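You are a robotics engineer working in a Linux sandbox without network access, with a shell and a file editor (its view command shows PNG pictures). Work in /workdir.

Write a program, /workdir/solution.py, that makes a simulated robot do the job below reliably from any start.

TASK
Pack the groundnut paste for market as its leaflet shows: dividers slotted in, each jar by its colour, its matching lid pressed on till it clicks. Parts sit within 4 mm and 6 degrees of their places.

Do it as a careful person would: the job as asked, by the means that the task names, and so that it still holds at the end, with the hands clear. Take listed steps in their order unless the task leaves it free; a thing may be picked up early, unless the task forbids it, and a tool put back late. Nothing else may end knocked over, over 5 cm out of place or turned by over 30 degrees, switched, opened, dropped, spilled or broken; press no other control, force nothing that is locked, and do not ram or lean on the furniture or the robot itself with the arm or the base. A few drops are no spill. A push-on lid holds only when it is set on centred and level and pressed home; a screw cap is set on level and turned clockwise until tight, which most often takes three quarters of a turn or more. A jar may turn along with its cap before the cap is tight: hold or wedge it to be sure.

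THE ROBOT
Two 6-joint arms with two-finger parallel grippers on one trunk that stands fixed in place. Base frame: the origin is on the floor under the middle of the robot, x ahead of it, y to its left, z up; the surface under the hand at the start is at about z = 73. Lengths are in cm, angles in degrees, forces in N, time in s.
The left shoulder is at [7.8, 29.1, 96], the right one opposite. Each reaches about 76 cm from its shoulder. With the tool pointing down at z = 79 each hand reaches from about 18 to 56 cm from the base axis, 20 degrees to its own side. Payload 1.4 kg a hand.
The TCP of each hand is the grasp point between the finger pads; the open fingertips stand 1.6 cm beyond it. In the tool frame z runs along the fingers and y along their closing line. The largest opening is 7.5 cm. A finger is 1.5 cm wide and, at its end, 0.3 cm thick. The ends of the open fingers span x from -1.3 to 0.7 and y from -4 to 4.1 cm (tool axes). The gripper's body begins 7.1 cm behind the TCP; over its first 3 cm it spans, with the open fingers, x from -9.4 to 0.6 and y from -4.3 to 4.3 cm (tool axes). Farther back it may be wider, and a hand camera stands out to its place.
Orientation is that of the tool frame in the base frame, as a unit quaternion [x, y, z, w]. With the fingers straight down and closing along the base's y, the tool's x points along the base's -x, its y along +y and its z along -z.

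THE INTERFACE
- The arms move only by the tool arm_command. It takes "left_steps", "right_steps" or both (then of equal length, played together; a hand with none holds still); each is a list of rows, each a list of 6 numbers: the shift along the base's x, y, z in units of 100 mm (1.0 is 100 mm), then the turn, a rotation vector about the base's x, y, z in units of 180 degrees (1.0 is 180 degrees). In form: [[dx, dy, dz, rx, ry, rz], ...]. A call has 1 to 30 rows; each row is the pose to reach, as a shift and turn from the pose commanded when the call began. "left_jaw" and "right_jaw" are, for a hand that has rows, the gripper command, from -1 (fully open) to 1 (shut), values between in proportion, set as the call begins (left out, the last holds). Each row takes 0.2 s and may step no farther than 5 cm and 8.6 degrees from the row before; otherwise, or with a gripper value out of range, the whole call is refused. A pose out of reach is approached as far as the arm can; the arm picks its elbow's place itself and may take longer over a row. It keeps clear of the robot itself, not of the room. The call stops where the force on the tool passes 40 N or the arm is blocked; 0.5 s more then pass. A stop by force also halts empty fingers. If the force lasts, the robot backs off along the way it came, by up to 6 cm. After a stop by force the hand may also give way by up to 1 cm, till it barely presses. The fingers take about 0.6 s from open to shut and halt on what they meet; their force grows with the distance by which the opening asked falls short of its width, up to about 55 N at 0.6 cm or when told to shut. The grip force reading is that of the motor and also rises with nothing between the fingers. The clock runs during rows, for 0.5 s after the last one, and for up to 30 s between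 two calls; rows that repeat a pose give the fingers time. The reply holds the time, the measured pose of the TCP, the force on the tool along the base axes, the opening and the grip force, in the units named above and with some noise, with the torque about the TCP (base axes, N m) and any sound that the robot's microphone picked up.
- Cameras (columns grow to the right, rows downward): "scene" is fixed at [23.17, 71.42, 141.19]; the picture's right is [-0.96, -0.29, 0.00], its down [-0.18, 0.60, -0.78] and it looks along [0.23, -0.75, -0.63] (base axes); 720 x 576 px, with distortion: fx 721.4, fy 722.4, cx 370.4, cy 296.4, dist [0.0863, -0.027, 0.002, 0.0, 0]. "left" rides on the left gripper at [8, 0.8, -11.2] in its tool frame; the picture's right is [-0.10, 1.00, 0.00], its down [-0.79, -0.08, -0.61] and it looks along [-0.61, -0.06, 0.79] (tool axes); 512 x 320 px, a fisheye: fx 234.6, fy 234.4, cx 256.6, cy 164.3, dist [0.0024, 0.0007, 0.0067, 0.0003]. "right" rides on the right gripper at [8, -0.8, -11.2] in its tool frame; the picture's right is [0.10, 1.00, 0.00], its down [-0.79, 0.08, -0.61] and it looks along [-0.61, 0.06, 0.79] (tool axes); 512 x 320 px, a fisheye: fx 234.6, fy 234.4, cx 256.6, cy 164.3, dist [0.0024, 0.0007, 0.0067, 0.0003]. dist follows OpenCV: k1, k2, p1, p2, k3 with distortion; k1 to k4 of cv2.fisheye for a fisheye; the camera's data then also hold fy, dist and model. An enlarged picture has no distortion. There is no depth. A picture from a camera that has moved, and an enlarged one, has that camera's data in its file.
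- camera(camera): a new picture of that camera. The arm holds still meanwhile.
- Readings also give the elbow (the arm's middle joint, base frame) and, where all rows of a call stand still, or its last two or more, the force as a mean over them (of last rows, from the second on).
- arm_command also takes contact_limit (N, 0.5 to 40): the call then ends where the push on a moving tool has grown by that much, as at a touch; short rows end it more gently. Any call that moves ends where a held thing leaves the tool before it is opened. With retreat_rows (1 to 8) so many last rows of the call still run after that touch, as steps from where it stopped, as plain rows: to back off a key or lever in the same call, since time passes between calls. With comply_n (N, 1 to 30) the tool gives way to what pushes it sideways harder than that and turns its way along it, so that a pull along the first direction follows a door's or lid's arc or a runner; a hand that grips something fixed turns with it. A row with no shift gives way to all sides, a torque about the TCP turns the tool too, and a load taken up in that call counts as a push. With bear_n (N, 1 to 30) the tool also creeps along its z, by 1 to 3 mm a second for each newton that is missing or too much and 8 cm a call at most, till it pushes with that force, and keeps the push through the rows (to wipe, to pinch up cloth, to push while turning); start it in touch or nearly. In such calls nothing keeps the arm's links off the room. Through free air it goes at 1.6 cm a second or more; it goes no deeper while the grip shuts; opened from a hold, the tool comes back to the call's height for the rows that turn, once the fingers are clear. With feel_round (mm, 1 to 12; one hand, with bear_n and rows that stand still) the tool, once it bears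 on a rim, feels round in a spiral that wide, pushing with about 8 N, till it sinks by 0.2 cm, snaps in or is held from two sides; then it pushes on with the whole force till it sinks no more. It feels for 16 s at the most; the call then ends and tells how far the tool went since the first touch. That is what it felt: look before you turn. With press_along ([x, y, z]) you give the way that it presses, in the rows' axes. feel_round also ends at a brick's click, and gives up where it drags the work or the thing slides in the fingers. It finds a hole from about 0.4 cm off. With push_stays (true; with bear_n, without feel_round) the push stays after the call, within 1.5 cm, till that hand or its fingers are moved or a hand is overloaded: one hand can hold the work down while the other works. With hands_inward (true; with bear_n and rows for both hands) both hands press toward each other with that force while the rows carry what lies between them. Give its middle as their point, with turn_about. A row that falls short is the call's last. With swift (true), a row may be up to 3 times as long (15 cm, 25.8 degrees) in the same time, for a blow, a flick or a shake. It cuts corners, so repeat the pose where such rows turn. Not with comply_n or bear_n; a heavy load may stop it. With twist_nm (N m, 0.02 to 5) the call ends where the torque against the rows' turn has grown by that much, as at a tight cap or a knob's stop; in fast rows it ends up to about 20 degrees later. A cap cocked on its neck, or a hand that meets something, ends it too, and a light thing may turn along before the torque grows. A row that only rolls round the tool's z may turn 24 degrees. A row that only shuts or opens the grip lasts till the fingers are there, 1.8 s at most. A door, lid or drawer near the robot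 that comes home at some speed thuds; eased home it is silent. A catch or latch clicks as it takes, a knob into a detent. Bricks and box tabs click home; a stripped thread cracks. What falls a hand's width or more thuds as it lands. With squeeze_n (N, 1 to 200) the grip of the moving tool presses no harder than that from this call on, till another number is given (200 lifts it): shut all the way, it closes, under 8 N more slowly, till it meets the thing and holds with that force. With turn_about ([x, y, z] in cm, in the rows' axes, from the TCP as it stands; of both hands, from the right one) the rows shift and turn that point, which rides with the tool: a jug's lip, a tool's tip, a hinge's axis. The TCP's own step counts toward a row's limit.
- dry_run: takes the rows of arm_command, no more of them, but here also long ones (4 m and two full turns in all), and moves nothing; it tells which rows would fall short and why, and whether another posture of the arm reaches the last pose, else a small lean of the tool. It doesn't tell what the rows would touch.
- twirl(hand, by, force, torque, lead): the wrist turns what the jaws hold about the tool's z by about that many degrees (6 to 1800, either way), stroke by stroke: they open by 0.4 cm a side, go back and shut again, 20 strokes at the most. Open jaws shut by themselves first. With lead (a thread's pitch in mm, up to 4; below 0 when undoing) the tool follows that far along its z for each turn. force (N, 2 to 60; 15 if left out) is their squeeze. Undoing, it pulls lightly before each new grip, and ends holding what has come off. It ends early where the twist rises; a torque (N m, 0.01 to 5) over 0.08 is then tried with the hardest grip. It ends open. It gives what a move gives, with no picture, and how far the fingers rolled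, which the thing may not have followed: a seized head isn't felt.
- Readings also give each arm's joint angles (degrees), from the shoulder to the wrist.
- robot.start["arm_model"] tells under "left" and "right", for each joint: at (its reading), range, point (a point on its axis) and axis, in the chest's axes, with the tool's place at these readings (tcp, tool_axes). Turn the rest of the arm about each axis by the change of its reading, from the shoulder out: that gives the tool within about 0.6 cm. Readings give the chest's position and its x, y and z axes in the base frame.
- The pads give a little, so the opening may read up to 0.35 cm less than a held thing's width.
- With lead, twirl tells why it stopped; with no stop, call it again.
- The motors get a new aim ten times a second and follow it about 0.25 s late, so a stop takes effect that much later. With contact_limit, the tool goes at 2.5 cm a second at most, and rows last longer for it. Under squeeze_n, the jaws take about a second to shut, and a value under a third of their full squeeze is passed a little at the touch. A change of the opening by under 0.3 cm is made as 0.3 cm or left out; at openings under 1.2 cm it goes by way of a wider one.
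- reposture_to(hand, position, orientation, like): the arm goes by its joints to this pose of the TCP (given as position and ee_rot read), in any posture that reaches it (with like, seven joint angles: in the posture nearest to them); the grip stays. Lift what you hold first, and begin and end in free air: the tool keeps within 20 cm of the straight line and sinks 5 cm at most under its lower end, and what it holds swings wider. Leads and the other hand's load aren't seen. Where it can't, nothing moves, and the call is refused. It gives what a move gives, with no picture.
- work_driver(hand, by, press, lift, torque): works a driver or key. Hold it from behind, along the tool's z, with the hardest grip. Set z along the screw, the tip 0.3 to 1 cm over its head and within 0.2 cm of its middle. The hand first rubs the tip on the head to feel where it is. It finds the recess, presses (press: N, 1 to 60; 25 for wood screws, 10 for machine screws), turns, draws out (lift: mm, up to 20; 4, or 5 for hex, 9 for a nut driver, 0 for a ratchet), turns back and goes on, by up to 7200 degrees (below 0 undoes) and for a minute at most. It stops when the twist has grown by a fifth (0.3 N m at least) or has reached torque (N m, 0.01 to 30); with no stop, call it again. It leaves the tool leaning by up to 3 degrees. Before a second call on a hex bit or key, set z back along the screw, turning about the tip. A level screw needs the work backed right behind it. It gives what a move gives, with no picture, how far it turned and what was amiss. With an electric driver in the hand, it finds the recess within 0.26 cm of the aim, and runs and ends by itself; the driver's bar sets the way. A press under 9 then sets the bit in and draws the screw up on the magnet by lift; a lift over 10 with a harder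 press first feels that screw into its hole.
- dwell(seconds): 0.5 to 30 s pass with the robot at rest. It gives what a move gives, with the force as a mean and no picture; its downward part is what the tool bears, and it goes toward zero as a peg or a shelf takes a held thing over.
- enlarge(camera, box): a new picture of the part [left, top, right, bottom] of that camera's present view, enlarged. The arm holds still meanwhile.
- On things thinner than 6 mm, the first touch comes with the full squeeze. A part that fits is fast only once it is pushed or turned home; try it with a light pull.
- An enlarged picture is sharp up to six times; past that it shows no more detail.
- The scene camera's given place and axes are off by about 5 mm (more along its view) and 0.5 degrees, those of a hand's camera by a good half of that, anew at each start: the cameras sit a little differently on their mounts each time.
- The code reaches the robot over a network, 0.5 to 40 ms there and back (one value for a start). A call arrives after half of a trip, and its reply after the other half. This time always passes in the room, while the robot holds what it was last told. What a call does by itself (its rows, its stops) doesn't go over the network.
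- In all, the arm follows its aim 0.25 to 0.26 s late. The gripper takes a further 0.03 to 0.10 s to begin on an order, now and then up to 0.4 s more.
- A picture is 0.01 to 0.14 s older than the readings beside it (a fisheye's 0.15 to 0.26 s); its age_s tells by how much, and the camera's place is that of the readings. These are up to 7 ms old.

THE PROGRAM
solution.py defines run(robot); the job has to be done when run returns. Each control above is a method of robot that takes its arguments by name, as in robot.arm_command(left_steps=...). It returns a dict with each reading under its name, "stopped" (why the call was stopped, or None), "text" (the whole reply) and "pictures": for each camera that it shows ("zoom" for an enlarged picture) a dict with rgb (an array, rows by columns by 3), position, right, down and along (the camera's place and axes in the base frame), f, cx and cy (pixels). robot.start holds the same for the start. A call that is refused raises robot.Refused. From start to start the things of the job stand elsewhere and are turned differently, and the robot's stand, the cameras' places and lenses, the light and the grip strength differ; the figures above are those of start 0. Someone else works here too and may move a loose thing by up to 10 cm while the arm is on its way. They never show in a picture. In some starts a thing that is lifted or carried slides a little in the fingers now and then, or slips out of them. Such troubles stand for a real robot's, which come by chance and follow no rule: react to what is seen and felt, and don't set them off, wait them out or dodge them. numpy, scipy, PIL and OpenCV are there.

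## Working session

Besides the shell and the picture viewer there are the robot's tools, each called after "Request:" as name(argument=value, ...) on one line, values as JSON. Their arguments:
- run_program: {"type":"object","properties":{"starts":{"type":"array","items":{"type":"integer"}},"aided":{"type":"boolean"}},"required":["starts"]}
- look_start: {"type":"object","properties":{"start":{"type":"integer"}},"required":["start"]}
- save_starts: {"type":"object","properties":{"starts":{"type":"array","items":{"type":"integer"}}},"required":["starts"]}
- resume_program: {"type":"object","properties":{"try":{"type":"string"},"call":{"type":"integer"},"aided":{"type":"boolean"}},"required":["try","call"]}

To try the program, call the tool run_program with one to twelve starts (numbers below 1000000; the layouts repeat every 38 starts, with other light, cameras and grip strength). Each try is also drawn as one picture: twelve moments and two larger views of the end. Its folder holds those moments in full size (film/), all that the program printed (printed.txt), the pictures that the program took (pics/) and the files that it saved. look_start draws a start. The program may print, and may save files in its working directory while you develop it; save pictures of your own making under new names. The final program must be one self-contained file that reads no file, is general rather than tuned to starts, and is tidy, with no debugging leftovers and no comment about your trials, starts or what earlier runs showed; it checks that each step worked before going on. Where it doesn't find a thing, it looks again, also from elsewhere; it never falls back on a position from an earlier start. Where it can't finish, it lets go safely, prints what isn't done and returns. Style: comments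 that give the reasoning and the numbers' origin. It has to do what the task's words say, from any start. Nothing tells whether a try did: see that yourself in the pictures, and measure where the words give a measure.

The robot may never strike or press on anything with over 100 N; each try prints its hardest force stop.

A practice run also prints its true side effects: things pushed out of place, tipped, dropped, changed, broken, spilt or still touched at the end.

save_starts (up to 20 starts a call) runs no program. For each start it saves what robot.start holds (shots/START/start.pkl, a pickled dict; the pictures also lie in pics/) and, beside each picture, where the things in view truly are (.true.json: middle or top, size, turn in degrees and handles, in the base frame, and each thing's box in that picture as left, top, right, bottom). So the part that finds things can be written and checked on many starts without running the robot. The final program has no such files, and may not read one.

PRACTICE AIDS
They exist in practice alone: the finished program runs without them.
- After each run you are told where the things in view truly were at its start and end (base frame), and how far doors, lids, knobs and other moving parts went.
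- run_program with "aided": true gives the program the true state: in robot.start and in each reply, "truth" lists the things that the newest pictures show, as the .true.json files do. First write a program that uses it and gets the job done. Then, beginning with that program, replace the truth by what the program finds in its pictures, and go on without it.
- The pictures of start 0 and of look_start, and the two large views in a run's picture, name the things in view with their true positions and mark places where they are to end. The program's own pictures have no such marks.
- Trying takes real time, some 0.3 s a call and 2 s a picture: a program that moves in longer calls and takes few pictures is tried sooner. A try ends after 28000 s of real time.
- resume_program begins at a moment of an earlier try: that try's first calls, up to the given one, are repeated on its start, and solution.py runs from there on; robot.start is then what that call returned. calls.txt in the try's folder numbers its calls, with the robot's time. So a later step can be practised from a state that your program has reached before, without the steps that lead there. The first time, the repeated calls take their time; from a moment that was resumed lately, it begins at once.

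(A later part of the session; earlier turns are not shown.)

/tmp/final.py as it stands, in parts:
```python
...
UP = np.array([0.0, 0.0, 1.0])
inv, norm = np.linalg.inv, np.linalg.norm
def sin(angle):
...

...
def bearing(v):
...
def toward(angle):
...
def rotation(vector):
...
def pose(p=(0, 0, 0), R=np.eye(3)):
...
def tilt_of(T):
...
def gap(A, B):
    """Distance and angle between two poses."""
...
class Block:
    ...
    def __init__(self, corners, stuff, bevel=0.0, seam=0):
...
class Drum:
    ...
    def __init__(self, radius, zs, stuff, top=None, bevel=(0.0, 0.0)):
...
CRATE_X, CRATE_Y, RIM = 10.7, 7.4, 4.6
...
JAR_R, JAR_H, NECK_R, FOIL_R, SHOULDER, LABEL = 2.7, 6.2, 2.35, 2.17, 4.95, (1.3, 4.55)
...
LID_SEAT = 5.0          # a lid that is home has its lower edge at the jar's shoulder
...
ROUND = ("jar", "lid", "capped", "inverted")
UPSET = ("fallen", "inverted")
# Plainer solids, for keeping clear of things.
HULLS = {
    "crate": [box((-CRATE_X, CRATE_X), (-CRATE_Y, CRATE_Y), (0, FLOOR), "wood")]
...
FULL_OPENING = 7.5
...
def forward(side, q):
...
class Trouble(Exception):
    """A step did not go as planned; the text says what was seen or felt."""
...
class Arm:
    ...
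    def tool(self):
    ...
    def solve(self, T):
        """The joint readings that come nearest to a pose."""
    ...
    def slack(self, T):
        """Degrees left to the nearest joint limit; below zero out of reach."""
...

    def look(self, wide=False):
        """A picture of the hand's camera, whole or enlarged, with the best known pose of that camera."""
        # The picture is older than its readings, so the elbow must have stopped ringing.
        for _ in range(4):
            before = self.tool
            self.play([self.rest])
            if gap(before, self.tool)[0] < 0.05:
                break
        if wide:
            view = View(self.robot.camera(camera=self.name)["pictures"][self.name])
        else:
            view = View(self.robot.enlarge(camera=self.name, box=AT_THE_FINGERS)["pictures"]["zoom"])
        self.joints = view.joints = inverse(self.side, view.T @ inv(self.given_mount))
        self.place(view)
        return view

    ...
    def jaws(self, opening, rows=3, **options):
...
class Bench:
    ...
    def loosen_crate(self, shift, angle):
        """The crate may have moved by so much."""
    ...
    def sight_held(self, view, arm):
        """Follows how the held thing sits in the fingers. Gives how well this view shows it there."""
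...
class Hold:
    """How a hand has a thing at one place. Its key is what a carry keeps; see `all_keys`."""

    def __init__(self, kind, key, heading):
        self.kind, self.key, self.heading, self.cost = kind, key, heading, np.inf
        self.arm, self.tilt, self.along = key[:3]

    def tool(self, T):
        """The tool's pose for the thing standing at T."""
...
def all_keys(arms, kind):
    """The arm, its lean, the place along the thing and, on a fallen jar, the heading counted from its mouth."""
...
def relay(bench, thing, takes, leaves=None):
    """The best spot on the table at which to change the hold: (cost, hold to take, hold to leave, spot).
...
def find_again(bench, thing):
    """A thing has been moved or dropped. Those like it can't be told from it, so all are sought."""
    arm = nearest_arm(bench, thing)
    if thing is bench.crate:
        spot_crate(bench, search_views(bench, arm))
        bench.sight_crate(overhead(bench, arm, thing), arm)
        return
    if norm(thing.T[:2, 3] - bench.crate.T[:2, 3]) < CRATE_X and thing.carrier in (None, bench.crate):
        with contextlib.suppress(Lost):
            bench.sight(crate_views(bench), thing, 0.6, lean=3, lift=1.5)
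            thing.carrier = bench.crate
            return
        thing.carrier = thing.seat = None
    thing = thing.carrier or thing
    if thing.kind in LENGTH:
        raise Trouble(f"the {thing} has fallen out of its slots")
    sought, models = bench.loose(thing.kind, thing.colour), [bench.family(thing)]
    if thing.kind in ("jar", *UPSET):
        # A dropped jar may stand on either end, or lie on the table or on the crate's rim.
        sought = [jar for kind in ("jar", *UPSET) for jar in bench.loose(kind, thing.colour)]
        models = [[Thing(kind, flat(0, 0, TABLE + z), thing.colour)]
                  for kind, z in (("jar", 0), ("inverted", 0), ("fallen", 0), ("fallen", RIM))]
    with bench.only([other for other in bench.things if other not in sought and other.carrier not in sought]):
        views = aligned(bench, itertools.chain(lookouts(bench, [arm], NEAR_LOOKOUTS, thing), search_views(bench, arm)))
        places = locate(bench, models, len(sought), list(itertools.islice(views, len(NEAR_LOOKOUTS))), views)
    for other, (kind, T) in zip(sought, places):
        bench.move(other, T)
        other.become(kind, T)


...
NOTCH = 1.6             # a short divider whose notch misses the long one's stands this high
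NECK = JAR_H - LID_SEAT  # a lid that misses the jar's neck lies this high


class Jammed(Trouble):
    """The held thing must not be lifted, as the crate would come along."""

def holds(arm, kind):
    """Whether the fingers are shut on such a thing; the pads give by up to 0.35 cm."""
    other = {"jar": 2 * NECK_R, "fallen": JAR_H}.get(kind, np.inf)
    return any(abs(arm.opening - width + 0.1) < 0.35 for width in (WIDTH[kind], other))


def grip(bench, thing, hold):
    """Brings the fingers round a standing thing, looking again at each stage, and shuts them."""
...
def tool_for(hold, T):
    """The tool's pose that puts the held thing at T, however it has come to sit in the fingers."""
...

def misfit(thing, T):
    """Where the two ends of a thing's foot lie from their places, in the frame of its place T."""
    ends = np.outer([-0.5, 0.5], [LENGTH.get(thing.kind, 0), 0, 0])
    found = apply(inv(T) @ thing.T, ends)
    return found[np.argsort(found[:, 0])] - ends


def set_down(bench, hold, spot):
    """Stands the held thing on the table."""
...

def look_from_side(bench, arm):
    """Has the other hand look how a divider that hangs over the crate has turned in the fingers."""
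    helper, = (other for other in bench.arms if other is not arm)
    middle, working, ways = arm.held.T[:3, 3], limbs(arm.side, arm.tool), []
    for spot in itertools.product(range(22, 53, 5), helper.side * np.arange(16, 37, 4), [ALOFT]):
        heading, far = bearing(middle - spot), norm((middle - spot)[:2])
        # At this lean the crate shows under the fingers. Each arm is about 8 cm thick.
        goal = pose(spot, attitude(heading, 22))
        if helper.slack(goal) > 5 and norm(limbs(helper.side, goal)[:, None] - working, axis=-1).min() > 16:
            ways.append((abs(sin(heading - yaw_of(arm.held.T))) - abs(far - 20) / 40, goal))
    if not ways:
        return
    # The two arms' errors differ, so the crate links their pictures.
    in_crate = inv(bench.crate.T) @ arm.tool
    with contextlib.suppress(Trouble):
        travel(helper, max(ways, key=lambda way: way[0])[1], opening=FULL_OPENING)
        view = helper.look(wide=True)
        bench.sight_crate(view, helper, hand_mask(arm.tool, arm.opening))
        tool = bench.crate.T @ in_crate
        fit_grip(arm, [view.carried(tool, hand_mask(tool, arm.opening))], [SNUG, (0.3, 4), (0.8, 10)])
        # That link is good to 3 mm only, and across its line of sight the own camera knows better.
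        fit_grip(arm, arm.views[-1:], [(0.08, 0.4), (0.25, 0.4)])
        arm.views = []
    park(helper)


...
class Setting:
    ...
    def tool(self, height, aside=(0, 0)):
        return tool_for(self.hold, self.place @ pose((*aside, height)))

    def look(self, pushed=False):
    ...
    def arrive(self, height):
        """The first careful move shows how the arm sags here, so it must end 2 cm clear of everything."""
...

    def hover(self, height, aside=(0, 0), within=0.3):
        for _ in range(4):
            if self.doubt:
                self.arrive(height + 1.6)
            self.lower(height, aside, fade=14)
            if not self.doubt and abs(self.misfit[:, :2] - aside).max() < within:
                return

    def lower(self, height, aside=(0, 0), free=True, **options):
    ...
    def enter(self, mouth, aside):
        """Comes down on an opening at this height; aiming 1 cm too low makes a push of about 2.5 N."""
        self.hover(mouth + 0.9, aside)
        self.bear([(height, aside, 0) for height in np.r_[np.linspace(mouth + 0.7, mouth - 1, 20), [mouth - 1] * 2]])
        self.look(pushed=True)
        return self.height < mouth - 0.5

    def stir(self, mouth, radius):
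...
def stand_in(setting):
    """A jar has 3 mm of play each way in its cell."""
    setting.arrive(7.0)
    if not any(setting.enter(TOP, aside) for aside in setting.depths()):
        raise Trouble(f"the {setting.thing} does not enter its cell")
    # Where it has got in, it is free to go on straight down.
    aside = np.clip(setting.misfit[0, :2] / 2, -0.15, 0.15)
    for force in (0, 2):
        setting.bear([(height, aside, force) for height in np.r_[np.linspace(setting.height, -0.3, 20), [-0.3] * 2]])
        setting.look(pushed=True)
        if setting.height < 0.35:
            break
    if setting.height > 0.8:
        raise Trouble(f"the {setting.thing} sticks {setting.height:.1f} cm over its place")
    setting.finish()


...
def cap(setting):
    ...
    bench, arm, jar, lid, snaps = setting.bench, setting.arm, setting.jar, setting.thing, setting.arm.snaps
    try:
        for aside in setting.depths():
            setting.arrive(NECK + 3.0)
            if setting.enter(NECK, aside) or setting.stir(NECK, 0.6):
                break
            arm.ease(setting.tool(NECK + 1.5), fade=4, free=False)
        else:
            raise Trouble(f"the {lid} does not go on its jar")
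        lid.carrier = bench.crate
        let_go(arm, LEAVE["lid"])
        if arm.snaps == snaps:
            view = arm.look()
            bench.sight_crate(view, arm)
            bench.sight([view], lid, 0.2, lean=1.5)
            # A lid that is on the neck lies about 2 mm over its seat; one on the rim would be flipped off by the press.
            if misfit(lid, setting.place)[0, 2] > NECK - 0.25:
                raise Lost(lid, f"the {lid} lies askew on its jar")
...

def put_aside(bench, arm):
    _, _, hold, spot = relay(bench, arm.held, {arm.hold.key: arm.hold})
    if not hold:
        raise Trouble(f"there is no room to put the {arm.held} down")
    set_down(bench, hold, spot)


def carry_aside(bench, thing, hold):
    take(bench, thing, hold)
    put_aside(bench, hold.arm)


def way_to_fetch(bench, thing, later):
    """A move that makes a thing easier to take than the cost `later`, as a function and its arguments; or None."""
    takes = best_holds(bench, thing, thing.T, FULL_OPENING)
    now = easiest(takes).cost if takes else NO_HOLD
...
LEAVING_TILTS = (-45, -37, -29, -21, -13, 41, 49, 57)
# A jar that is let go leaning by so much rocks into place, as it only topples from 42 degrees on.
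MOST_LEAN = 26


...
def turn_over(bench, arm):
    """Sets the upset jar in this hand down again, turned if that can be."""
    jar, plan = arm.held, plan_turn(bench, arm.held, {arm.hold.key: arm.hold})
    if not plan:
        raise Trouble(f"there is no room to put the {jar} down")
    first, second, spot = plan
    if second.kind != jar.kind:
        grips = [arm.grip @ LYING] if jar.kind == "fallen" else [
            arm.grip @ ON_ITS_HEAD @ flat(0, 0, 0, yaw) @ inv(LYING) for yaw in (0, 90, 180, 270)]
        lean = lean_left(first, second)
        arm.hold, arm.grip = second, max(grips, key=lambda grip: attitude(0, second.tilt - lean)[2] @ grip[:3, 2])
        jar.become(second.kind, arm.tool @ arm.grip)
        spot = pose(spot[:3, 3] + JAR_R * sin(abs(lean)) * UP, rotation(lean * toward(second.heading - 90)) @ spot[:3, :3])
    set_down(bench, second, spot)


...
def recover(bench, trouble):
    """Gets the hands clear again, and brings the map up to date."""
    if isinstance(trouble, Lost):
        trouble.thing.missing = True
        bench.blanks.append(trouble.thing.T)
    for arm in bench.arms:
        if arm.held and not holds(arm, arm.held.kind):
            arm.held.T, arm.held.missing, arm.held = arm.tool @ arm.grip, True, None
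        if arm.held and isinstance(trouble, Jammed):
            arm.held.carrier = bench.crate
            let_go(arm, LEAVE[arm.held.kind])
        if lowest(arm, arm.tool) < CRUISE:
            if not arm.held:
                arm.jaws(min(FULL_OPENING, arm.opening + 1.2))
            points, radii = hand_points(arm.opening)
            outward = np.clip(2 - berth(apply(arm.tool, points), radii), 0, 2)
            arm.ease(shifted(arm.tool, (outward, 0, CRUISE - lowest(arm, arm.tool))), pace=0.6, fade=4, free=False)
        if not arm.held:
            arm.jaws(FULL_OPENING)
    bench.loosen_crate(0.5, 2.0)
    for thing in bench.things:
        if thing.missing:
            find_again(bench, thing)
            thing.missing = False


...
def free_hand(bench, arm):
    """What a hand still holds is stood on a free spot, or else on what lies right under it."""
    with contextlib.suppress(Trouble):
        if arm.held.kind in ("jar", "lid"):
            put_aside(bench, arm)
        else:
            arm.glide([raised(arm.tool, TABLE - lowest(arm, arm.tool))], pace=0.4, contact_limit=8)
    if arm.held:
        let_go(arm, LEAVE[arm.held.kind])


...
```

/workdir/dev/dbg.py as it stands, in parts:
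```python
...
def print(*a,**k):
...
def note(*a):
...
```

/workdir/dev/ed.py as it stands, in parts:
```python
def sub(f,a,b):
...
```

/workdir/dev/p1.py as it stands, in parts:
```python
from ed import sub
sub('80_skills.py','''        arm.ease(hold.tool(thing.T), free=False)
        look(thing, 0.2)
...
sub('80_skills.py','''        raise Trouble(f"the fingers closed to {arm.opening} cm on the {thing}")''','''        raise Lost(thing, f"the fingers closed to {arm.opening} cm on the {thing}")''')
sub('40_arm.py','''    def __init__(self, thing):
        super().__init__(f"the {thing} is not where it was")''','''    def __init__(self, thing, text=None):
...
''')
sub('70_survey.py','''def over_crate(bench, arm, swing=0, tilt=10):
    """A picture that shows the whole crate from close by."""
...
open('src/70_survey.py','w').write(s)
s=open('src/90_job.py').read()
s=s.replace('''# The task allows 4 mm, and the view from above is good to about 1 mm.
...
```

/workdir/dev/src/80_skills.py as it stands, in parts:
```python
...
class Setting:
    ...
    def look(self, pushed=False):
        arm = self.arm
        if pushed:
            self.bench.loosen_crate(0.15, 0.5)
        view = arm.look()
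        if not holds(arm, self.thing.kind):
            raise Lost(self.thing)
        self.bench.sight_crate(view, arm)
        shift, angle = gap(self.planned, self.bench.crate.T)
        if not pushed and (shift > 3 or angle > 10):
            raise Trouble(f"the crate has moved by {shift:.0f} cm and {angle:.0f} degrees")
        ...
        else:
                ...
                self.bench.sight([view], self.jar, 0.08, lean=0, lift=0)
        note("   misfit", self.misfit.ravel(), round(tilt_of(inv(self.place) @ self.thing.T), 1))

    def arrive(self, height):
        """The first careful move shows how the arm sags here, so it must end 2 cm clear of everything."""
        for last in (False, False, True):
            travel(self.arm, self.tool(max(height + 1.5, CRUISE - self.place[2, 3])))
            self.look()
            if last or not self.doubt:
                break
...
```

```bash
cd /workdir/dev; cat > t_ed.py <<'EOF'
from ed import sub
sub('40_arm.py','''    def look(self, wide=False):
''','''    def shortfall(self, T):
        """By how far the tool would miss a pose."""
        return gap(forward(self.side, self.solve(T) + self.offsets), T)[0]

    def look(self, wide=False):
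''')
sub('80_skills.py','''NECK = JAR_H - LID_SEAT  # a lid that misses the jar's neck lies this high
''','''NECK = JAR_H - LID_SEAT  # a lid that misses the jar's neck lies this high
# A jar that is let go leaning by so much rocks into place, as it only topples from 42 degrees on.
MOST_LEAN = 26
''')
sub('87_upset.py','''# A jar that is let go leaning by so much rocks into place, as it only topples from 42 degrees on.
MOST_LEAN = 26
''','')
sub('80_skills.py','''def holds(arm, kind):
''','''class Awkward(Trouble):
    """The held jar or lid has to be put down and taken anew."""


def holds(arm, kind):
''')
sub('80_skills.py','''def misfit(thing, T):
''','''def leaning(T, hold, lean):
    """Where a round thing at T gets to if the hand leans farther by so much; its lowest point stays as high."""
    return pose(T[:3, 3] + JAR_R * sin(abs(lean)) * UP, rotation(lean * toward(hold.heading - 90)) @ T[:3, :3])


def misfit(thing, T):
''')
sub('87_upset.py','''        spot = pose(spot[:3, 3] + JAR_R * sin(abs(lean)) * UP, rotation(lean * toward(second.heading - 90)) @ spot[:3, :3])
''','''        spot = leaning(spot, second, lean)
''')
sub('80_skills.py','''def look_from_side(bench, arm):
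''','''def put_aside(bench, arm):
    """Stands the held jar or lid on a free spot, as nearly upright as it can, however that has turned in the fingers."""
    thing, needed, takes = arm.held, bearing(-arm.grip[[2, 0], 2]), {}
    for key in all_keys([arm], thing.kind):
        if abs(key[1] - needed) <= MOST_LEAN and key[2] <= arm.hold.along:
            takes[key] = Hold(thing.kind, key, arm.hold.heading, abs(key[1] - needed) / 2)
    _, _, hold, spot = relay(bench, thing, takes)
    if not hold:
        raise Trouble(f"there is no room to put the {thing} down")
    note("ASIDE", round(needed, 1), hold.tilt, spot[:2, 3])
    set_down(bench, hold, leaning(spot, hold, hold.tilt - needed))


def look_from_side(bench, arm):
''')
sub('85_fetch.py','''def put_aside(bench, arm):
    _, _, hold, spot = relay(bench, arm.held, {arm.hold.key: arm.hold})
    if not hold:
        raise Trouble(f"there is no room to put the {arm.held} down")
    set_down(bench, hold, spot)


''','')
sub('60_plan.py','''    def __init__(self, kind, key, heading):
        self.kind, self.key, self.heading, self.cost = kind, key, heading, np.inf
''','''    def __init__(self, kind, key, heading, cost=np.inf):
        self.kind, self.key, self.heading, self.cost = kind, key, heading, cost
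''')
sub('80_skills.py','''        return tool_for(self.hold, self.place @ pose((*aside, height)))
''','''        """At the end of the arm's reach a jar or lid may lean a little, as each degree adds 3 mm."""
        place = self.place @ pose((*aside, height))
        tools = (tool_for(self.hold, leaning(place, self.hold, lean)) for lean in range(5) if self.thing.kind in ROUND)
        return next((tool for tool in tools if self.arm.slack(tool) > 0), tool_for(self.hold, place))

    def awkward(self, text):
        """The trouble to raise, after which another hold is preferred."""
        self.bench.failures.append(self.hold.tool(self.place))
        return Awkward(f"the {self.thing} {text}")

    def entered(self, mouth):
        return self.height < mouth - 0.5 and abs(self.misfit[:, :2]).max() < 1
''')
sub('80_skills.py','''        note("   misfit", self.misfit.ravel(), round(tilt_of(inv(self.place) @ self.thing.T), 1))
''','''        note("   misfit", self.misfit.ravel(), round(tilt_of(inv(self.place) @ self.thing.T), 1))
        if not pushed and self.thing.kind in LOOSE:
            # The hand's room was planned for the usual 2 degrees.
            if gap(self.tool(0), self.hold.tool(self.place))[1] > 10:
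                raise self.awkward("has turned in the fingers")
            if arm.shortfall(self.tool(0)) > 0.4:
                raise self.awkward("does not reach its place")
''')
sub('80_skills.py','''    def hover(self, height, aside=(0, 0), within=0.3):
        for _ in range(4):
            if self.doubt:
                self.arrive(height + 1.6)
            self.lower(height, aside, fade=14)
            if not self.doubt and abs(self.misfit[:, :2] - aside).max() < within:
                return
''','''    def hover(self, height, aside):
        for _ in range(4):
            if self.doubt:
                self.arrive(height + 1.6)
            self.lower(height, aside, fade=14)
            off = abs(self.misfit[:, :2] - aside).max()
            if not self.doubt and off < 0.3:
                return
        if off > 0.8 and self.thing.kind in LOOSE:
            raise self.awkward("does not get over its place")
''')
s=open('/workdir/dev/src/80_skills.py').read()
assert s.count('        return self.height < mouth - 0.5\n')==2
s=s.replace('        return self.height < mouth - 0.5\n','        return self.entered(mouth)\n')
open('/workdir/dev/src/80_skills.py','w').write(s)
sub('80_skills.py','''        raise Trouble(f"the {setting.thing} does not enter its cell")
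''','''        raise setting.awkward("does not enter its cell")
''')
sub('80_skills.py','''            raise Trouble(f"the {lid} does not go on its jar")
''','''            raise setting.awkward("does not go on its jar")
''')
sub('20_shapes.py','''UPSET = ("fallen", "inverted")
''','''UPSET = ("fallen", "inverted")
LOOSE = ("jar", "lid")      # what may be stood on the table on its way
''')
sub('90_job.py','''        if arm.held.kind in ("jar", "lid"):
''','''        if arm.held.kind in LOOSE:
''')
sub('90_job.py','''        if not arm.held:
            arm.jaws(FULL_OPENING)
    bench.loosen_crate(0.5, 2.0)
''','''        if not arm.held:
            arm.jaws(FULL_OPENING)
        elif arm.held.kind in LOOSE:
            bench.sight_held(arm.look(), arm)
            if isinstance(trouble, Awkward):
                put_aside(bench, arm)
    bench.loosen_crate(0.5, 2.0)
''')
sub('70_survey.py','''    if norm(thing.T[:2, 3] - bench.crate.T[:2, 3]) < CRATE_X and thing.carrier in (None, bench.crate):
''','''    if thing.carrier is bench.crate or (not thing.carrier and norm((thing.T - bench.crate.T)[:2, 3]) < CRATE_X):
''')
EOF
python3 t_ed.py; grep -n "hover(\|def bearing" -A2 src/*.py | head -20; python3 fin.py /tmp/final.py; ./res.sh 1 062_start328:357 062_start330:771; cat x_res.py | head -3
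```

```text
src/10_geom.py:22:def bearing(v):
src/10_geom.py-23-    return np.degrees(np.arctan2(v[1], v[0]))
src/10_geom.py-24-
--
src/80_skills.py:297:    def hover(self, height, aside):
src/80_skills.py-298-        for _ in range(4):
src/80_skills.py-299-            if self.doubt:
--
src/80_skills.py:318:        self.hover(mouth + 0.9, aside)
src/80_skills.py-319-        self.bear([(height, aside, 0) for height in np.r_[np.linspace(mouth + 0.7, mouth - 1, 20), [mouth - 1] * 2]])
src/80_skills.py-320-        self.look(pushed=True)
unused in edges {'eye'}
2820 lines; long: [(2336, 131), (2363, 135)]
def _r(robot):
    D={770.7:'/workdir/runs/062_start328/s357.pkl',1618.4:'/workdir/runs/062_start330/s771.pkl',};b=unsnap(robot,D[min(D,key=lambda t:abs(t-robot.start['clock']))])
    for l in [t for t in b.all('lid') if t.seat is not None]:
```

Request:
resume_program(try="062_start328", call=357, aided=true)

```text
start 328: the program ran to its end; ended at 940 s after 84 calls; force stops 0; side effects: none; picture: runs/063_start328/film.png
truly, at the start (base frame, cm): market crate middle [59.5, 4.3, 75.3], turned 161.0 degrees; long divider middle [40.5, 7.9, 75.6], turned -79.0 degrees; short divider middle [32.2, 6.3, 75.6], turned -79.0 degrees; short divider middle [36.3, 7.1, 75.6], turned -79.0 degrees; smooth paste jar middle [65.6, 24.5, 76.1], turned -103.0 degrees; smooth paste jar middle [54.5, 31.9, 76.1], turned -85.0 degrees; smooth paste jar middle [42.6, 23.1, 76.1], turned -71.0 degrees; crunchy paste jar middle [66.3, 33.1, 76.1], turned -162.0 degrees; crunchy paste jar middle [54.3, 19.3, 76.1], turned -7.0 degrees; crunchy paste jar middle [44.1, 32.8, 76.1], turned -66.0 degrees; jar lid middle [77.4, -18.4, 73.8], turned -131.0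 degrees; jar lid middle [52.5, -11.5, 73.8], turned -8.0 degrees; jar lid middle [46.5, -23.4, 73.8], turned 159.0 degrees; jar lid middle [64.1, -13.2, 73.8], turned 42.0 degrees; jar lid middle [59.8, -22.2, 73.8], turned -21.0 degrees; jar lid middle [42.8, -11.1, 73.8], turned 100.0 degrees
truly, at the end (base frame, cm): market crate middle [55.2, 1.9, 75.3], turned 140.0 degrees; long divider middle [55.2, 1.9, 75.6], turned -40.0 degrees; short divider middle [57.7, -0.2, 75.6], turned -130.0 degrees; short divider middle [52.7, 4.0, 75.6], turned -130.0 degrees; smooth paste jar middle [65.6, 24.5, 76.1], turned -103.0 degrees; smooth paste jar middle [54.5, 31.9, 76.1], turned -85.0 degrees; smooth paste jar middle [42.6, 23.1, 76.1], turned -71.0 degrees; crunchy paste jar middle [53.4, -0.8, 76.9], turned -175.0 degrees; crunchy paste jar middle [48.1, 3.3, 76.9], turned 12.0 degrees; crunchy paste jar middle [58.3, -4.7, 76.9], turned -124.0 degrees; jar lid middle [69.6, -19.0, 73.8], turned -129.0 degrees; jar lid middle [52.5, -11.5, 73.8], turned -8.0 degrees; jar lid middle [46.5, -23.4, 73.8], turned 159.0 degrees; jar lid middle [64.1, -13.2, 73.8], turned 42.0 degrees; jar lid middle [59.8, -22.2, 73.8], turned -21.0 degrees; jar lid middle [42.8, -11.1, 73.8], turned 100.0 degrees
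```

Request:
resume_program(try="062_start330", call=771, aided=true)

```text
start 330: the program ran to its end; ended at 2009 s after 206 calls; force stops 0; side effects: none; picture: runs/064_start330/film.png
truly, at the start (base frame, cm): market crate middle [61.5, 6.5, 75.3], turned -90.0 degrees; long divider middle [48.4, 5.7, 75.6], turned -97.0 degrees; short divider middle [40.1, 6.7, 75.6], turned -97.0 degrees; short divider middle [44.3, 6.2, 75.6], turned -97.0 degrees; smooth paste jar middle [75.5, 12.2, 76.1], turned -71.0 degrees; smooth paste jar middle [56.9, 29.6, 76.1], turned -80.0 degrees; smooth paste jar middle [41.1, 23.3, 76.1], turned 37.0 degrees; crunchy paste jar middle [70.9, 28.3, 76.1], turned 150.0 degrees; crunchy paste jar middle [60.4, 22.0, 76.1], turned 92.0 degrees; crunchy paste jar middle [40.4, 33.3, 76.1], turned 86.0 degrees; jar lid middle [70.6, -20.4, 73.8], turned -146.0 degrees; jar lid middle [63.0, -11.6, 73.8], turned -10.0 degrees; jar lid middle [45.0, -24.3, 73.8], turned 77.0 degrees; jar lid middle [75.0, -2.7, 73.8], turned 90.0 degrees; jar lid middle [56.7, -24.2, 73.8], turned 68.0 degrees; jar lid middle [50.5, -10.0, 73.8], turned -50.0 degrees
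truly, at the end (base frame, cm): market crate middle [58.0, 4.4, 75.3], turned -65.0 degrees; long divider middle [57.9, 4.4, 75.6], turned -65.0 degrees; short divider middle [59.4, 1.4, 75.6], turned -155.0 degrees; short divider middle [56.6, 7.5, 75.6], turned 24.0 degrees; smooth paste jar middle [57.9, -2.8, 76.9], turned -80.0 degrees; smooth paste jar middle [52.1, 9.1, 76.9], turned -103.0 degrees; smooth paste jar middle [55.2, 2.8, 76.9], turned 29.0 degrees; crunchy paste jar middle [63.8, -0.3, 76.9], turned 171.0 degrees; crunchy paste jar middle [58.4, 11.6, 76.9], turned 83.0 degrees; crunchy paste jar middle [61.1, 6.2, 76.9], turned -35.0 degrees; jar lid middle [70.6, -20.4, 73.8], turned -146.0 degrees; jar lid middle [63.0, -11.6, 73.8], turned -10.0 degrees; jar lid middle [45.0, -24.3, 73.8], turned 77.0 degrees; jar lid middle [58.4, 11.6, 79.6], turned 118.0 degrees; jar lid middle [63.8, -0.3, 79.6], turned 171.0 degrees; jar lid middle [61.1, 6.2, 79.6], turned -33.0 degrees
Trouble: the red jar with its lid is not where it was.
FAILED ValueError('matmul: Input operand 0 does not have enough dimensions (has 0, gufunc core with signature (n?,k),(k,m?)->(n?,m?) requires 1)') [('_r', 3000), ('pack', 2826), ('<genexpr>', 2826), ('advance', 2765), ('open_seats', 1090)]
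```

```bash
cd /workdir/dev; grep -v "crate0\|held red" /workdir/runs/063_start328/log.txt | cut -c1-170 | head -40; echo; grep -v "crate0\|held red" /workdir/runs/064_start330/log.txt | cut -c1-170 | tail -62
```

```text
PLAN red jar [71.04 29.55] [0.  3.3] left 45 0.0 20 7.8 call 357
    [1] red jar score 0.52 n 108 z 0.9 [ 0.21 -0.22  0.    0.01  0.3   0.12]
    [2] yellow jar score 0.49 n 82 z 1.0 [0.15 0.31 0.   0.06 0.24 0.07]
    [3] red jar score 0.52 n 100 z 0.4 [ 0.03 -0.1   0.    0.02  0.07  0.05]
    [4] red jar score 0.66 n 87 z 0.3 [-0.01 -0.04  0.    0.02 -0.04  0.02]
  take miss [-0.09 -0.06 -0.01]
  grip 5.29
     misfit [0.61 0.41 7.53 0.61 0.41 7.53] 0.7 TRUE [0.62 0.55 7.5 ] tilt 0 dz 0.0 EST [0.61 0.45 7.53] 374
     misfit [0.54 0.05 5.98 0.54 0.05 5.98] 1.6 TRUE [0.43 0.14 5.9 ] tilt 2 dz 0.2 EST [0.45 0.05 5.98] 377
     misfit [ 0.27 -0.09  4.61  0.27 -0.09  4.61] 0.4 TRUE [ 0.2  -0.05  4.5 ] tilt 1 dz 0.1 EST [ 0.25 -0.1   4.61] 380
     misfit [ 0.15 -0.11  2.46  0.15 -0.11  2.46] 0.7 TRUE [ 0.2  -0.05  2.4 ] tilt 0 dz 0.0 EST [ 0.11 -0.12  2.46] 383
     misfit [-0.39 -0.17  0.13 -0.39 -0.17  0.13] 0.6 TRUE [-0.24 -0.15  0.1 ] tilt 1 dz 0.1 EST [-0.36 -0.16  0.13] 386
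    [15] red jar score 0.60 n 103 z 1.2 [ 0.1   0.52  0.    0.01 -0.07 -0.1 ]
  DONE red jar [-0.42 -0.12  0.04 -0.42 -0.12  0.04] 835.5
PLAN red jar [54.66 19.77] [6.6 3.3] left 19 0.0 -12 0.8 call 390
    [16] red jar score 0.58 n 151 z 0.9 [ 0.21 -0.01  0.    0.15  0.01 -0.25]
    [17] yellow jar score 0.67 n 108 z 0.6 [ 0.17  0.02  0.   -0.06 -0.1   0.12]
    [18] yellow jar score 0.00 n 0 z 0.0 [0. 0. 0. 0. 0. 0.]
    [19] yellow jar score 0.63 n 91 z 0.9 [ 0.05 -0.08  0.   -0.51 -0.05 -0.17]
    [20] red jar score 0.57 n 143 z 0.7 [ 0.22 -0.02  0.    0.01  0.08 -0.07]
    [21] red jar score 0.57 n 144 z 0.3 [ 0.07 -0.05  0.    0.03  0.03 -0.  ]
  take miss [-0.25  0.04 -0.32]
  grip 5.29
     misfit [-0.42  0.28  9.78 -0.42  0.28  9.78] 1.5 TRUE [-0.25  0.3   9.8 ] tilt 1 dz 0.1 EST [-0.34  0.28  9.78] 407
     misfit [-0.25 -0.46  7.11 -0.25 -0.46  7.11] 0.6 TRUE [-0.18 -0.42  7.1 ] tilt 1 dz 0.1 EST [-0.24 -0.43  7.11] 411
     misfit [0.24 0.   4.6  0.24 0.   4.6 ] 0.5 TRUE [0.22 0.04 4.6 ] tilt 1 dz 0.1 EST [0.21 0.   4.6 ] 414
     misfit [0.27 0.03 2.53 0.27 0.03 2.53] 0.6 TRUE [ 0.28 -0.04  2.5 ] tilt 1 dz 0.2 EST [0.24 0.03 2.53] 417
     misfit [-0.15  0.08  0.06 -0.15  0.08  0.06] 0.1 TRUE [-0.06  0.1   0.  ] tilt 1 dz 0.1 EST [-0.14  0.08  0.06] 420
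    [32] red jar score 0.57 n 111 z 1.1 [ 0.11  0.41  0.    0.07 -0.09 -0.08]
  DONE red jar [-0.26  0.11 -0.02 -0.26  0.11 -0.02] 902.5
    [36] red jar score 0.62 n 192 z 0.7 [ 0.03  0.03  0.   -0.01  0.11 -0.04]
    [37] red jar score 0.52 n 338 z 0.5 [ 0.09 -0.    0.   -0.01 -0.05  0.02]
    [38] red jar score 0.57 n 262 z 0.6 [-0.1   0.01  0.   -0.07  0.04 -0.02]
INSPECT  j[1 -2 1][0 -2] j[-3 2 0][-3 2] j[-3 -1 0][-4 -1]
JUDGE 6  l0/-0 s0/-0 s0/-0 j4/0 j3/0 j2/0
END calls 441 clock 939.8 real 609 cpu 24

    [2] yellow lid score 0.78 n 32 z 1.7 [ 0.   -0.04  0.    0.17 -1.13  0.27]
    [3] red lid score 0.80 n 49 z 0.3 [-0.03 -0.01  0.    0.05  0.06  0.02]
    [4] red lid score 0.70 n 47 z 1.0 [-0.02 -0.    0.    0.12  0.17  0.02]
  take miss [-0.04  0.15  0.14]
  grip 5.33
    [8] red jar score 0.49 n 99 z 1.1 [0.   0.   0.   0.07 0.02 0.01]
     misfit [-0.24 -0.1   6.19 -0.24 -0.1   6.19] 0.3 TRUE [-0.  0.  6.] tilt 1 dz 0.2 EST [-0.24 -0.09  6.19] 789
    [11] red jar score 0.46 n 84 z 0.3 [ 0.    0.    0.   -0.   -0.02  0.  ]
     misfit [-0.03  0.01  4.19 -0.03  0.01  4.19] 7.4 TRUE [0.27 0.1  3.8 ] tilt 1 dz 0.1 EST [-0.11 -0.06  4.18] 792
     misfit [-1.39 -1.36  1.57 -1.39 -1.36  1.57] 3.7 TRUE [-1.35 -1.24  1.6 ] tilt 5 dz 0.6 EST [-1.35 -1.33  1.57] 795
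     misfit [0.17 0.16 2.41 0.17 0.16 2.41] 1.0 TRUE [0.27 0.1  2.4 ] tilt 0 dz -0.0 EST [0.16 0.16 2.41] 798
     misfit [0.85 0.65 1.11 0.85 0.65 1.11] 2.1 TRUE [0.88 0.69 1.2 ] tilt 1 dz 0.1 EST [0.83 0.63 1.11] 801
     misfit [0.56 0.63 1.12 0.56 0.63 1.12] 0.9 TRUE [1.14 0.79 1.2 ] tilt 0 dz -0.0 EST [0.55 0.62 1.12] 805
    [22] red jar score 0.48 n 95 z 1.7 [ 0.    0.    0.   -0.31  0.49  0.04]
     misfit [0.65 0.36 4.94 0.65 0.36 4.94] 0.5 TRUE [0.71 0.33 4.9 ] tilt 1 dz 0.2 EST [0.65 0.37 4.94] 810
    [25] red jar score 0.44 n 89 z 0.2 [ 0.    0.    0.   -0.01  0.   -0.  ]
     misfit [0.51 0.4  3.98 0.51 0.4  3.98] 1.8 TRUE [0.44 0.24 4.1 ] tilt 1 dz 0.1 EST [0.49 0.39 3.98] 813
     misfit [-0.05 -0.17  2.13 -0.05 -0.17  2.13] 1.8 TRUE [-0.08 -0.18  2.2 ] tilt 3 dz 0.3 EST [-0.03 -0.16  2.12] 816
     misfit [ 0.2  -0.03  0.93  0.2  -0.03  0.93] 0.8 TRUE [-0.01  0.22  1.1 ] tilt 0 dz 0.1 EST [ 0.19 -0.03  0.93] 819
     misfit [-0.28 -0.25  0.43 -0.28 -0.25  0.43] 7.2 TRUE [0.04 0.09 0.4 ] tilt 6 dz 0.7 EST [-0.21 -0.19  0.42] 823
    [33] red lid score 0.71 n 57 z 3.2 [-2.43 -3.65  0.   -0.13  0.06 -0.17]
  lid [-0.33 -0.31  0.26] 2.9012162392667786
  SOUND/STOP ['heard: snap'] None 1744.8 call 830
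  press 20 [2.6, -0.1, 1.2] [-0.16  0.18 -0.19]
  DONE red lid 1750.2
PLAN red lid [ 71.88 -11.68] [-6.6  3.3] right 49 0.0 26 13.4 call 834
    [35] red lid score 0.81 n 49 z 0.8 [-0.1  -0.01  0.   -0.07 -0.18 -0.27]
    [36] yellow lid score 0.87 n 32 z 1.1 [ 0.06 -0.04  0.    0.13  0.23 -0.33]
    [37] yellow lid score 0.69 n 24 z 2.3 [-0.11  0.04  0.    0.68 -1.72 -0.02]
    [38] red lid score 0.74 n 48 z 1.4 [-0.15  0.23  0.    0.06 -0.29  0.14]
    [39] red lid score 0.71 n 46 z 0.9 [-0.05  0.21  0.    0.   -0.13 -0.01]
  take miss [ 0.   -0.18  0.07]
  grip 5.32
  RELAY [43.6 -8.8]
PLAN red lid [43.95 -8.66] [-6.6  3.3] left 26 0.0 -46 2.4 call 857
    [42] red lid score 0.84 n 58 z 0.8 [-0.08 -0.02  0.   -0.22 -0.73 -0.03]
    [43] red lid score 0.88 n 58 z 0.7 [-0.07  0.    0.    0.19  0.06 -0.03]
    [44] red lid score 0.88 n 55 z 0.4 [-0.03  0.05  0.    0.05  0.04  0.03]
  take miss [ 0.15  0.13 -0.07]
  grip 5.39
    [48] red jar score 0.50 n 110 z 0.6 [ 0.    0.    0.    0.02 -0.04  0.  ]
     misfit [0.42 0.43 7.66 0.42 0.43 7.66] 2.7 TRUE [0.39 0.37 7.6 ] tilt 3 dz 0.3 EST [0.4  0.4  7.66] 876
    [51] red jar score 0.44 n 82 z 0.2 [ 0.    0.    0.   -0.02 -0.    0.  ]
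     misfit [-0.04 -0.11  4.12 -0.04 -0.11  4.12] 0.7 TRUE [-0.08 -0.18  4.1 ] tilt 1 dz 0.1 EST [-0.05 -0.12  4.12] 879
     misfit [-0.14 -0.14  1.68 -0.14 -0.14  1.68] 0.5 TRUE [-0.22 -0.23  1.7 ] tilt 2 dz 0.2 EST [-0.14 -0.14  1.68] 882
     misfit [-0.04  0.05  0.26 -0.04  0.05  0.26] 0.1 TRUE [-0.09  0.04  0.3 ] tilt 1 dz 0.1 EST [-0.04  0.05  0.26] 885
    [57] red lid score 0.82 n 60 z 0.9 [-0.29 -0.45  0.   -0.13  0.03 -0.1 ]
  lid [-0.11 -0.05  0.16] 0.767213879886122
  SOUND/STOP ['heard: snap'] None 1877.1 call 892
  press 20 [3.3, -0.7, -0.9] [-0.09  0.02  0.04]
  DONE red lid 1882.5
    [62] yellow jar score 0.60 n 320 z 0.4 [ 0.04  0.12  0.    0.01 -0.01  0.02]
    [63] yellow jar score 0.66 n 232 z 0.4 [-0.03  0.04  0.    0.05 -0.03 -0.02]
    [64] yellow jar score 0.65 n 224 z 0.7 [-0.02 -0.07  0.   -0.09  0.02  0.05]
    [65] lid of red jar with its lid score 0.00 n 0 z 0.0 [0. 0. 0. 0. 0. 0.]
PRINT Trouble: the red jar with its lid is not where it was.
TROUBLE the red jar with its lid is not where it was [('<genexpr>', 2826), ('advance', 2779), ('straighten', 2742), ('inspect', 1589)] call 908
    [69] red jar with its lid score 0.51 n 8 z 1.1 [ 0.27 -0.18  0.    0.14 -0.14  1.61]
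  places red jar with its lid 0.7c3(65,-3)
PRINT FAILED ValueError('matmul: Input operand 0 does not have enough dimensions (has 0, gufunc core with signature (n?,k),(k,m?)->(n?,m?) requires 1)') [('_r', 3000), ('
JUDGE 12  l1/-0 s0/-0 s1/-0 j2/0 j2/0 j3/0 j1/0 j3/0 j4/0! l3/-0 l1/-0 l4/-0!
END calls 977 clock 2009.1 real 1170 cpu 37
```

```bash
cd /workdir/dev; grep -n "\[59\]\|\[60\]\|\[61\]\|\[66\]\|\[67\]\|\[68\]" /workdir/runs/064_start330/log.txt | cut -c1-120; python3 -c "
import cv2,numpy as np
d='/workdir/runs/064_start330/'
ims=[cv2.imread(d+f'f{i:04d}.jpg') for i in (59,60,61)]
print(ims[0].shape)
cv2.imwrite('/tmp/m.png',np.hstack(ims))"; sed -n 1,140p src/30_vision.py
```

```text
92:    [59] crate0 score 0.84 n 401 z 1.9 [ 0.01 -0.09 -0.07 -0.39  0.09  0.02]
93:    [60] crate0 score 0.82 n 314 z 2.4 [-0.13  0.67 -0.25 -0.35  0.03 -0.05]
94:    [61] crate0 score 0.85 n 426 z 1.4 [-0.05 -0.07 -0.04 -0.22 -0.1  -0.1 ]
101:    [66] crate0 score 0.85 n 407 z 0.6 [ 0.01 -0.18  0.07  0.03  0.04  0.08]
102:    [67] crate0 score 0.81 n 334 z 1.7 [-0.09  0.6  -0.08 -0.16  0.05  0.02]
103:    [68] crate0 score 0.87 n 441 z 0.7 [-0.08 -0.01  0.05 -0.01 -0.03 -0.12]
(512, 512, 3)

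# ---------------------------------------------------------------------------
# Fitting solids to pictures
# ---------------------------------------------------------------------------

class View:
    """A picture with its camera's pose (x right, y down, z along)."""

    def __init__(self, picture):
        axes = np.array([picture["right"], picture["down"], picture["along"]], float).T
        self.T = pose(picture["position"], Rotation.from_matrix(axes).as_matrix())
        self.f = np.array([picture["f"], picture.get("fy", picture["f"])], float)
        self.centre = np.array([picture["cx"], picture["cy"]], float)
        self.dist, self.model = picture.get("dist"), picture.get("model")
        self.rgb = cv2.GaussianBlur(np.asarray(picture["rgb"], np.float32), (0, 0), 0.7)
        self.size = np.array(self.rgb.shape[1::-1])
        # Of a hand's camera: the arm's joint readings, and the bodies of the hand.
        self.joints, self.hand = None, []

    def project(self, points):
        """Pixels of points of the base frame; those behind the camera land far outside."""
        Y = apply(inv(self.T), points)
        xy = Y[..., :2] / np.maximum(Y[..., 2:], 0.05)
        r2 = np.minimum((xy ** 2).sum(-1, keepdims=True), 400)
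        if self.model == "fisheye":
            angle = np.arctan(np.sqrt(r2))
            xy = unit(xy) * angle * (1 + sum(k * angle ** (2 * i + 2) for i, k in enumerate(self.dist)))
        elif self.dist is not None:
            k1, k2, p1, p2, k3 = self.dist
            r2, x, y = np.minimum(r2, 1), xy[..., :1], xy[..., 1:]
            xy = xy * (1 + k1 * r2 + k2 * r2 ** 2 + k3 * r2 ** 3) + np.concatenate(
                [2 * p1 * x * y + p2 * (r2 + 2 * x * x), p1 * (r2 + 2 * y * y) + 2 * p2 * x * y], -1)
        return np.where(Y[..., 2:] > 0.5, xy * self.f + self.centre, -1e4)

    def carried(self, tool, bodies):
        """This view in the frame of the tool that took it, with the bodies that then stood round."""
        view = copy.copy(self)
        view.T, view.hand = inv(tool) @ self.T, [(inv(tool) @ T, solids) for T, solids in self.hand + bodies]
        return view

    def inside(self, pixels, margin=0):
        return ((pixels >= margin) & (pixels <= self.size - 1 - margin)).all(-1)


def sample(image, pixels):
    """The image's values at an array of pixels (any shape, x and y last)."""
    flat_pixels = pixels.reshape(-1, 2).astype(np.float32)
    # cv2.remap takes maps of under 32767 rows and columns, so they are folded.
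    padded = np.zeros((-(-len(flat_pixels) // 1024) * 1024, 2), np.float32)
    padded[:len(flat_pixels)] = flat_pixels
    values = cv2.remap(image, padded.reshape(-1, 1024, 2), None, cv2.INTER_LINEAR, borderMode=cv2.BORDER_REPLICATE)
    return values.reshape(len(padded), -1)[:len(flat_pixels)].reshape(pixels.shape[:-1] + image.shape[2:])


def features(rgb):
    """Log brightness and the two log colour ratios; the 8 calms the grain of dark pixels."""
    r, g, b = np.moveaxis(np.log(rgb + 8.0), -1, 0)
    return np.stack([(r + g) / 2, r - g, g - b], -1)


def cast(scene, eye, rays):
    """What each ray meets first in a scene of (pose, solids): distance, stuff, normal, index of the body."""
    far = np.full(len(rays), np.inf)
    stuff, normal, body = np.zeros(len(rays), int), np.tile(UP, (len(rays), 1)), np.full(len(rays), -1)
    for index, (T, solids) in enumerate(scene):
        local_eye, local_rays = apply(inv(T), eye), rays @ T[:3, :3]
        for solid in solids:
            t, n = solid.hit(local_eye, local_rays)
            nearer = t < far
            if nearer.any():
                far[nearer], normal[nearer], body[nearer] = t[nearer], n[nearer] @ T[:3, :3].T, index
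                stuff[nearer] = np.where(n[nearer, 2] > 0.9, STUFF_ID[solid.top], STUFF_ID[solid.stuff])
    return far, stuff, normal, body


class Outline:
    """The edges of some bodies that a view should show, and the change of colour across each."""

    def __init__(self, view, bodies, others):
        eye = view.T[:3, 3]
        points, tangents, outward = [], [], []
        for T, solids in bodies:
            local_eye = apply(inv(T), eye)
            for solid in solids:
                X, t, n1, n2, bevel = solid.edges(local_eye)
                sight = unit(X - local_eye)
                front1, front2 = (n1 * sight).sum(1) < 1e-3, (n2 * sight).sum(1) < 1e-3
                # A rounded edge shows where the line of sight grazes it or, seen
                # from the front, in the middle of its rounding.
                out = unit(np.cross(sight, t))
                out *= np.sign((out * (n1 + n2)).sum(1))[:, None]
                out = np.where((front1 & front2)[:, None], unit(n1 + n2), out)
                X, corner = X + bevel * (out - n1 - n2), X + 0.02 * (n1 + n2)
                points.append(apply(T, X[front1 | front2]))
                tangents.append(t[front1 | front2] @ T[:3, :3].T)
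                outward.append(apply(T, corner[front1 | front2]))
        X, t, corner = np.vstack(points), np.vstack(tangents), np.vstack(outward)
        scene = list(bodies) + list(others) + view.hand
        keep = np.flatnonzero(view.inside(view.project(X), 4))
        keep = keep[cast(scene, eye, unit(corner[keep] - eye))[0] > norm(corner[keep] - eye, axis=1) - 0.2]
        # Coinciding edges of touching solids count once.
        keep = keep[np.unique(np.round(np.c_[X[keep] / 0.12, abs(t[keep]) * 2]), axis=0, return_index=True)[1]]
        X, t = X[keep], t[keep]
        depth = norm(X - eye, axis=1)
        across = np.cross(unit(X - eye), t)
        slant = norm(across, axis=1)
        aside = unit(across) * np.maximum(0.09, 1.5 * depth / view.f[0])[:, None]
        (far_a, stuff_a, normal_a, body_a), (far_b, stuff_b, normal_b, body_b) = (
            cast(scene, eye, unit(X + s * aside - eye)) for s in (-1, 1))
        own = ((body_a >= 0) & (body_a < len(bodies))) | ((body_b >= 0) & (body_b < len(bodies)))
        with np.errstate(invalid="ignore"):
            differs = (stuff_a != stuff_b) | ((normal_a * normal_b).sum(1) < 0.6) | (abs(far_a - far_b) > 1.5)
        keep = (own & differs & (np.minimum(far_a, far_b) > depth - 2.0) & (slant > 0.2)
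                & (stuff_a != STUFF_ID["hidden"]) & (stuff_b != STUFF_ID["hidden"]))
        self.view, self.points, self.tangents, self.aside = view, X[keep], t[keep], aside[keep]
        self.step = CHROMA[stuff_b[keep]] - CHROMA[stuff_a[keep]]
        self.coloured = norm(self.step, axis=1) > 0.4
        # Bare wood is brighter than the table and the fingers; elsewhere the sign is unknown.
        light = [np.isin(s[keep], (STUFF_ID["pale"], STUFF_ID["wood"])) for s in (stuff_a, stuff_b)]
        pale_top = [(s[keep] == STUFF_ID["pale"]) & (n[keep, 2] > 0.8) for s, n in ((stuff_a, normal_a), (stuff_b, normal_b))]
        dark = [s[keep] == STUFF_ID["dark"] for s in (stuff_a, stuff_b)]
        # A yellow lid's top loses its colour where it mirrors the lamp, but is then far brighter than the table.
        shiny = [(s[keep] == STUFF_ID["gloss"]) & (other[keep] == STUFF_ID["table"])
                 for s, other in ((stuff_a, stuff_b), (stuff_b, stuff_a))]
        self.shiny = shiny[0] | shiny[1]
        self.sign = np.sign((pale_top[1] | shiny[1]) * 1.0 - (pale_top[0] | shiny[0])
                            + (light[1] & dark[0]) - (light[0] & dark[1]))

    def linearise(self, motion, pivot):
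        """Pixels, edge normals, edge lengths and the pixels' change with a further twist."""
        X = apply(motion, self.points)
        pixels = self.view.project(X)
        along = self.view.project(X + self.tangents @ motion[:3, :3].T * 0.05) - pixels
        normals = unit(along[:, ::-1] * [-1, 1])
        normals *= np.sign(((self.view.project(X + self.aside) - pixels) * normals).sum(1))[:, None]
        change = np.stack([(self.view.project(apply(twist(e * 0.01, pivot), X)) - pixels) / 0.01 for e in np.eye(6)], -1)
        return pixels, normals, norm(along, axis=1) * EDGE_STEP / 0.05, change

    def match(self, jump):
        """How well a jump of features (..., edges, 3) suits each edge, from 0 to 1."""
```

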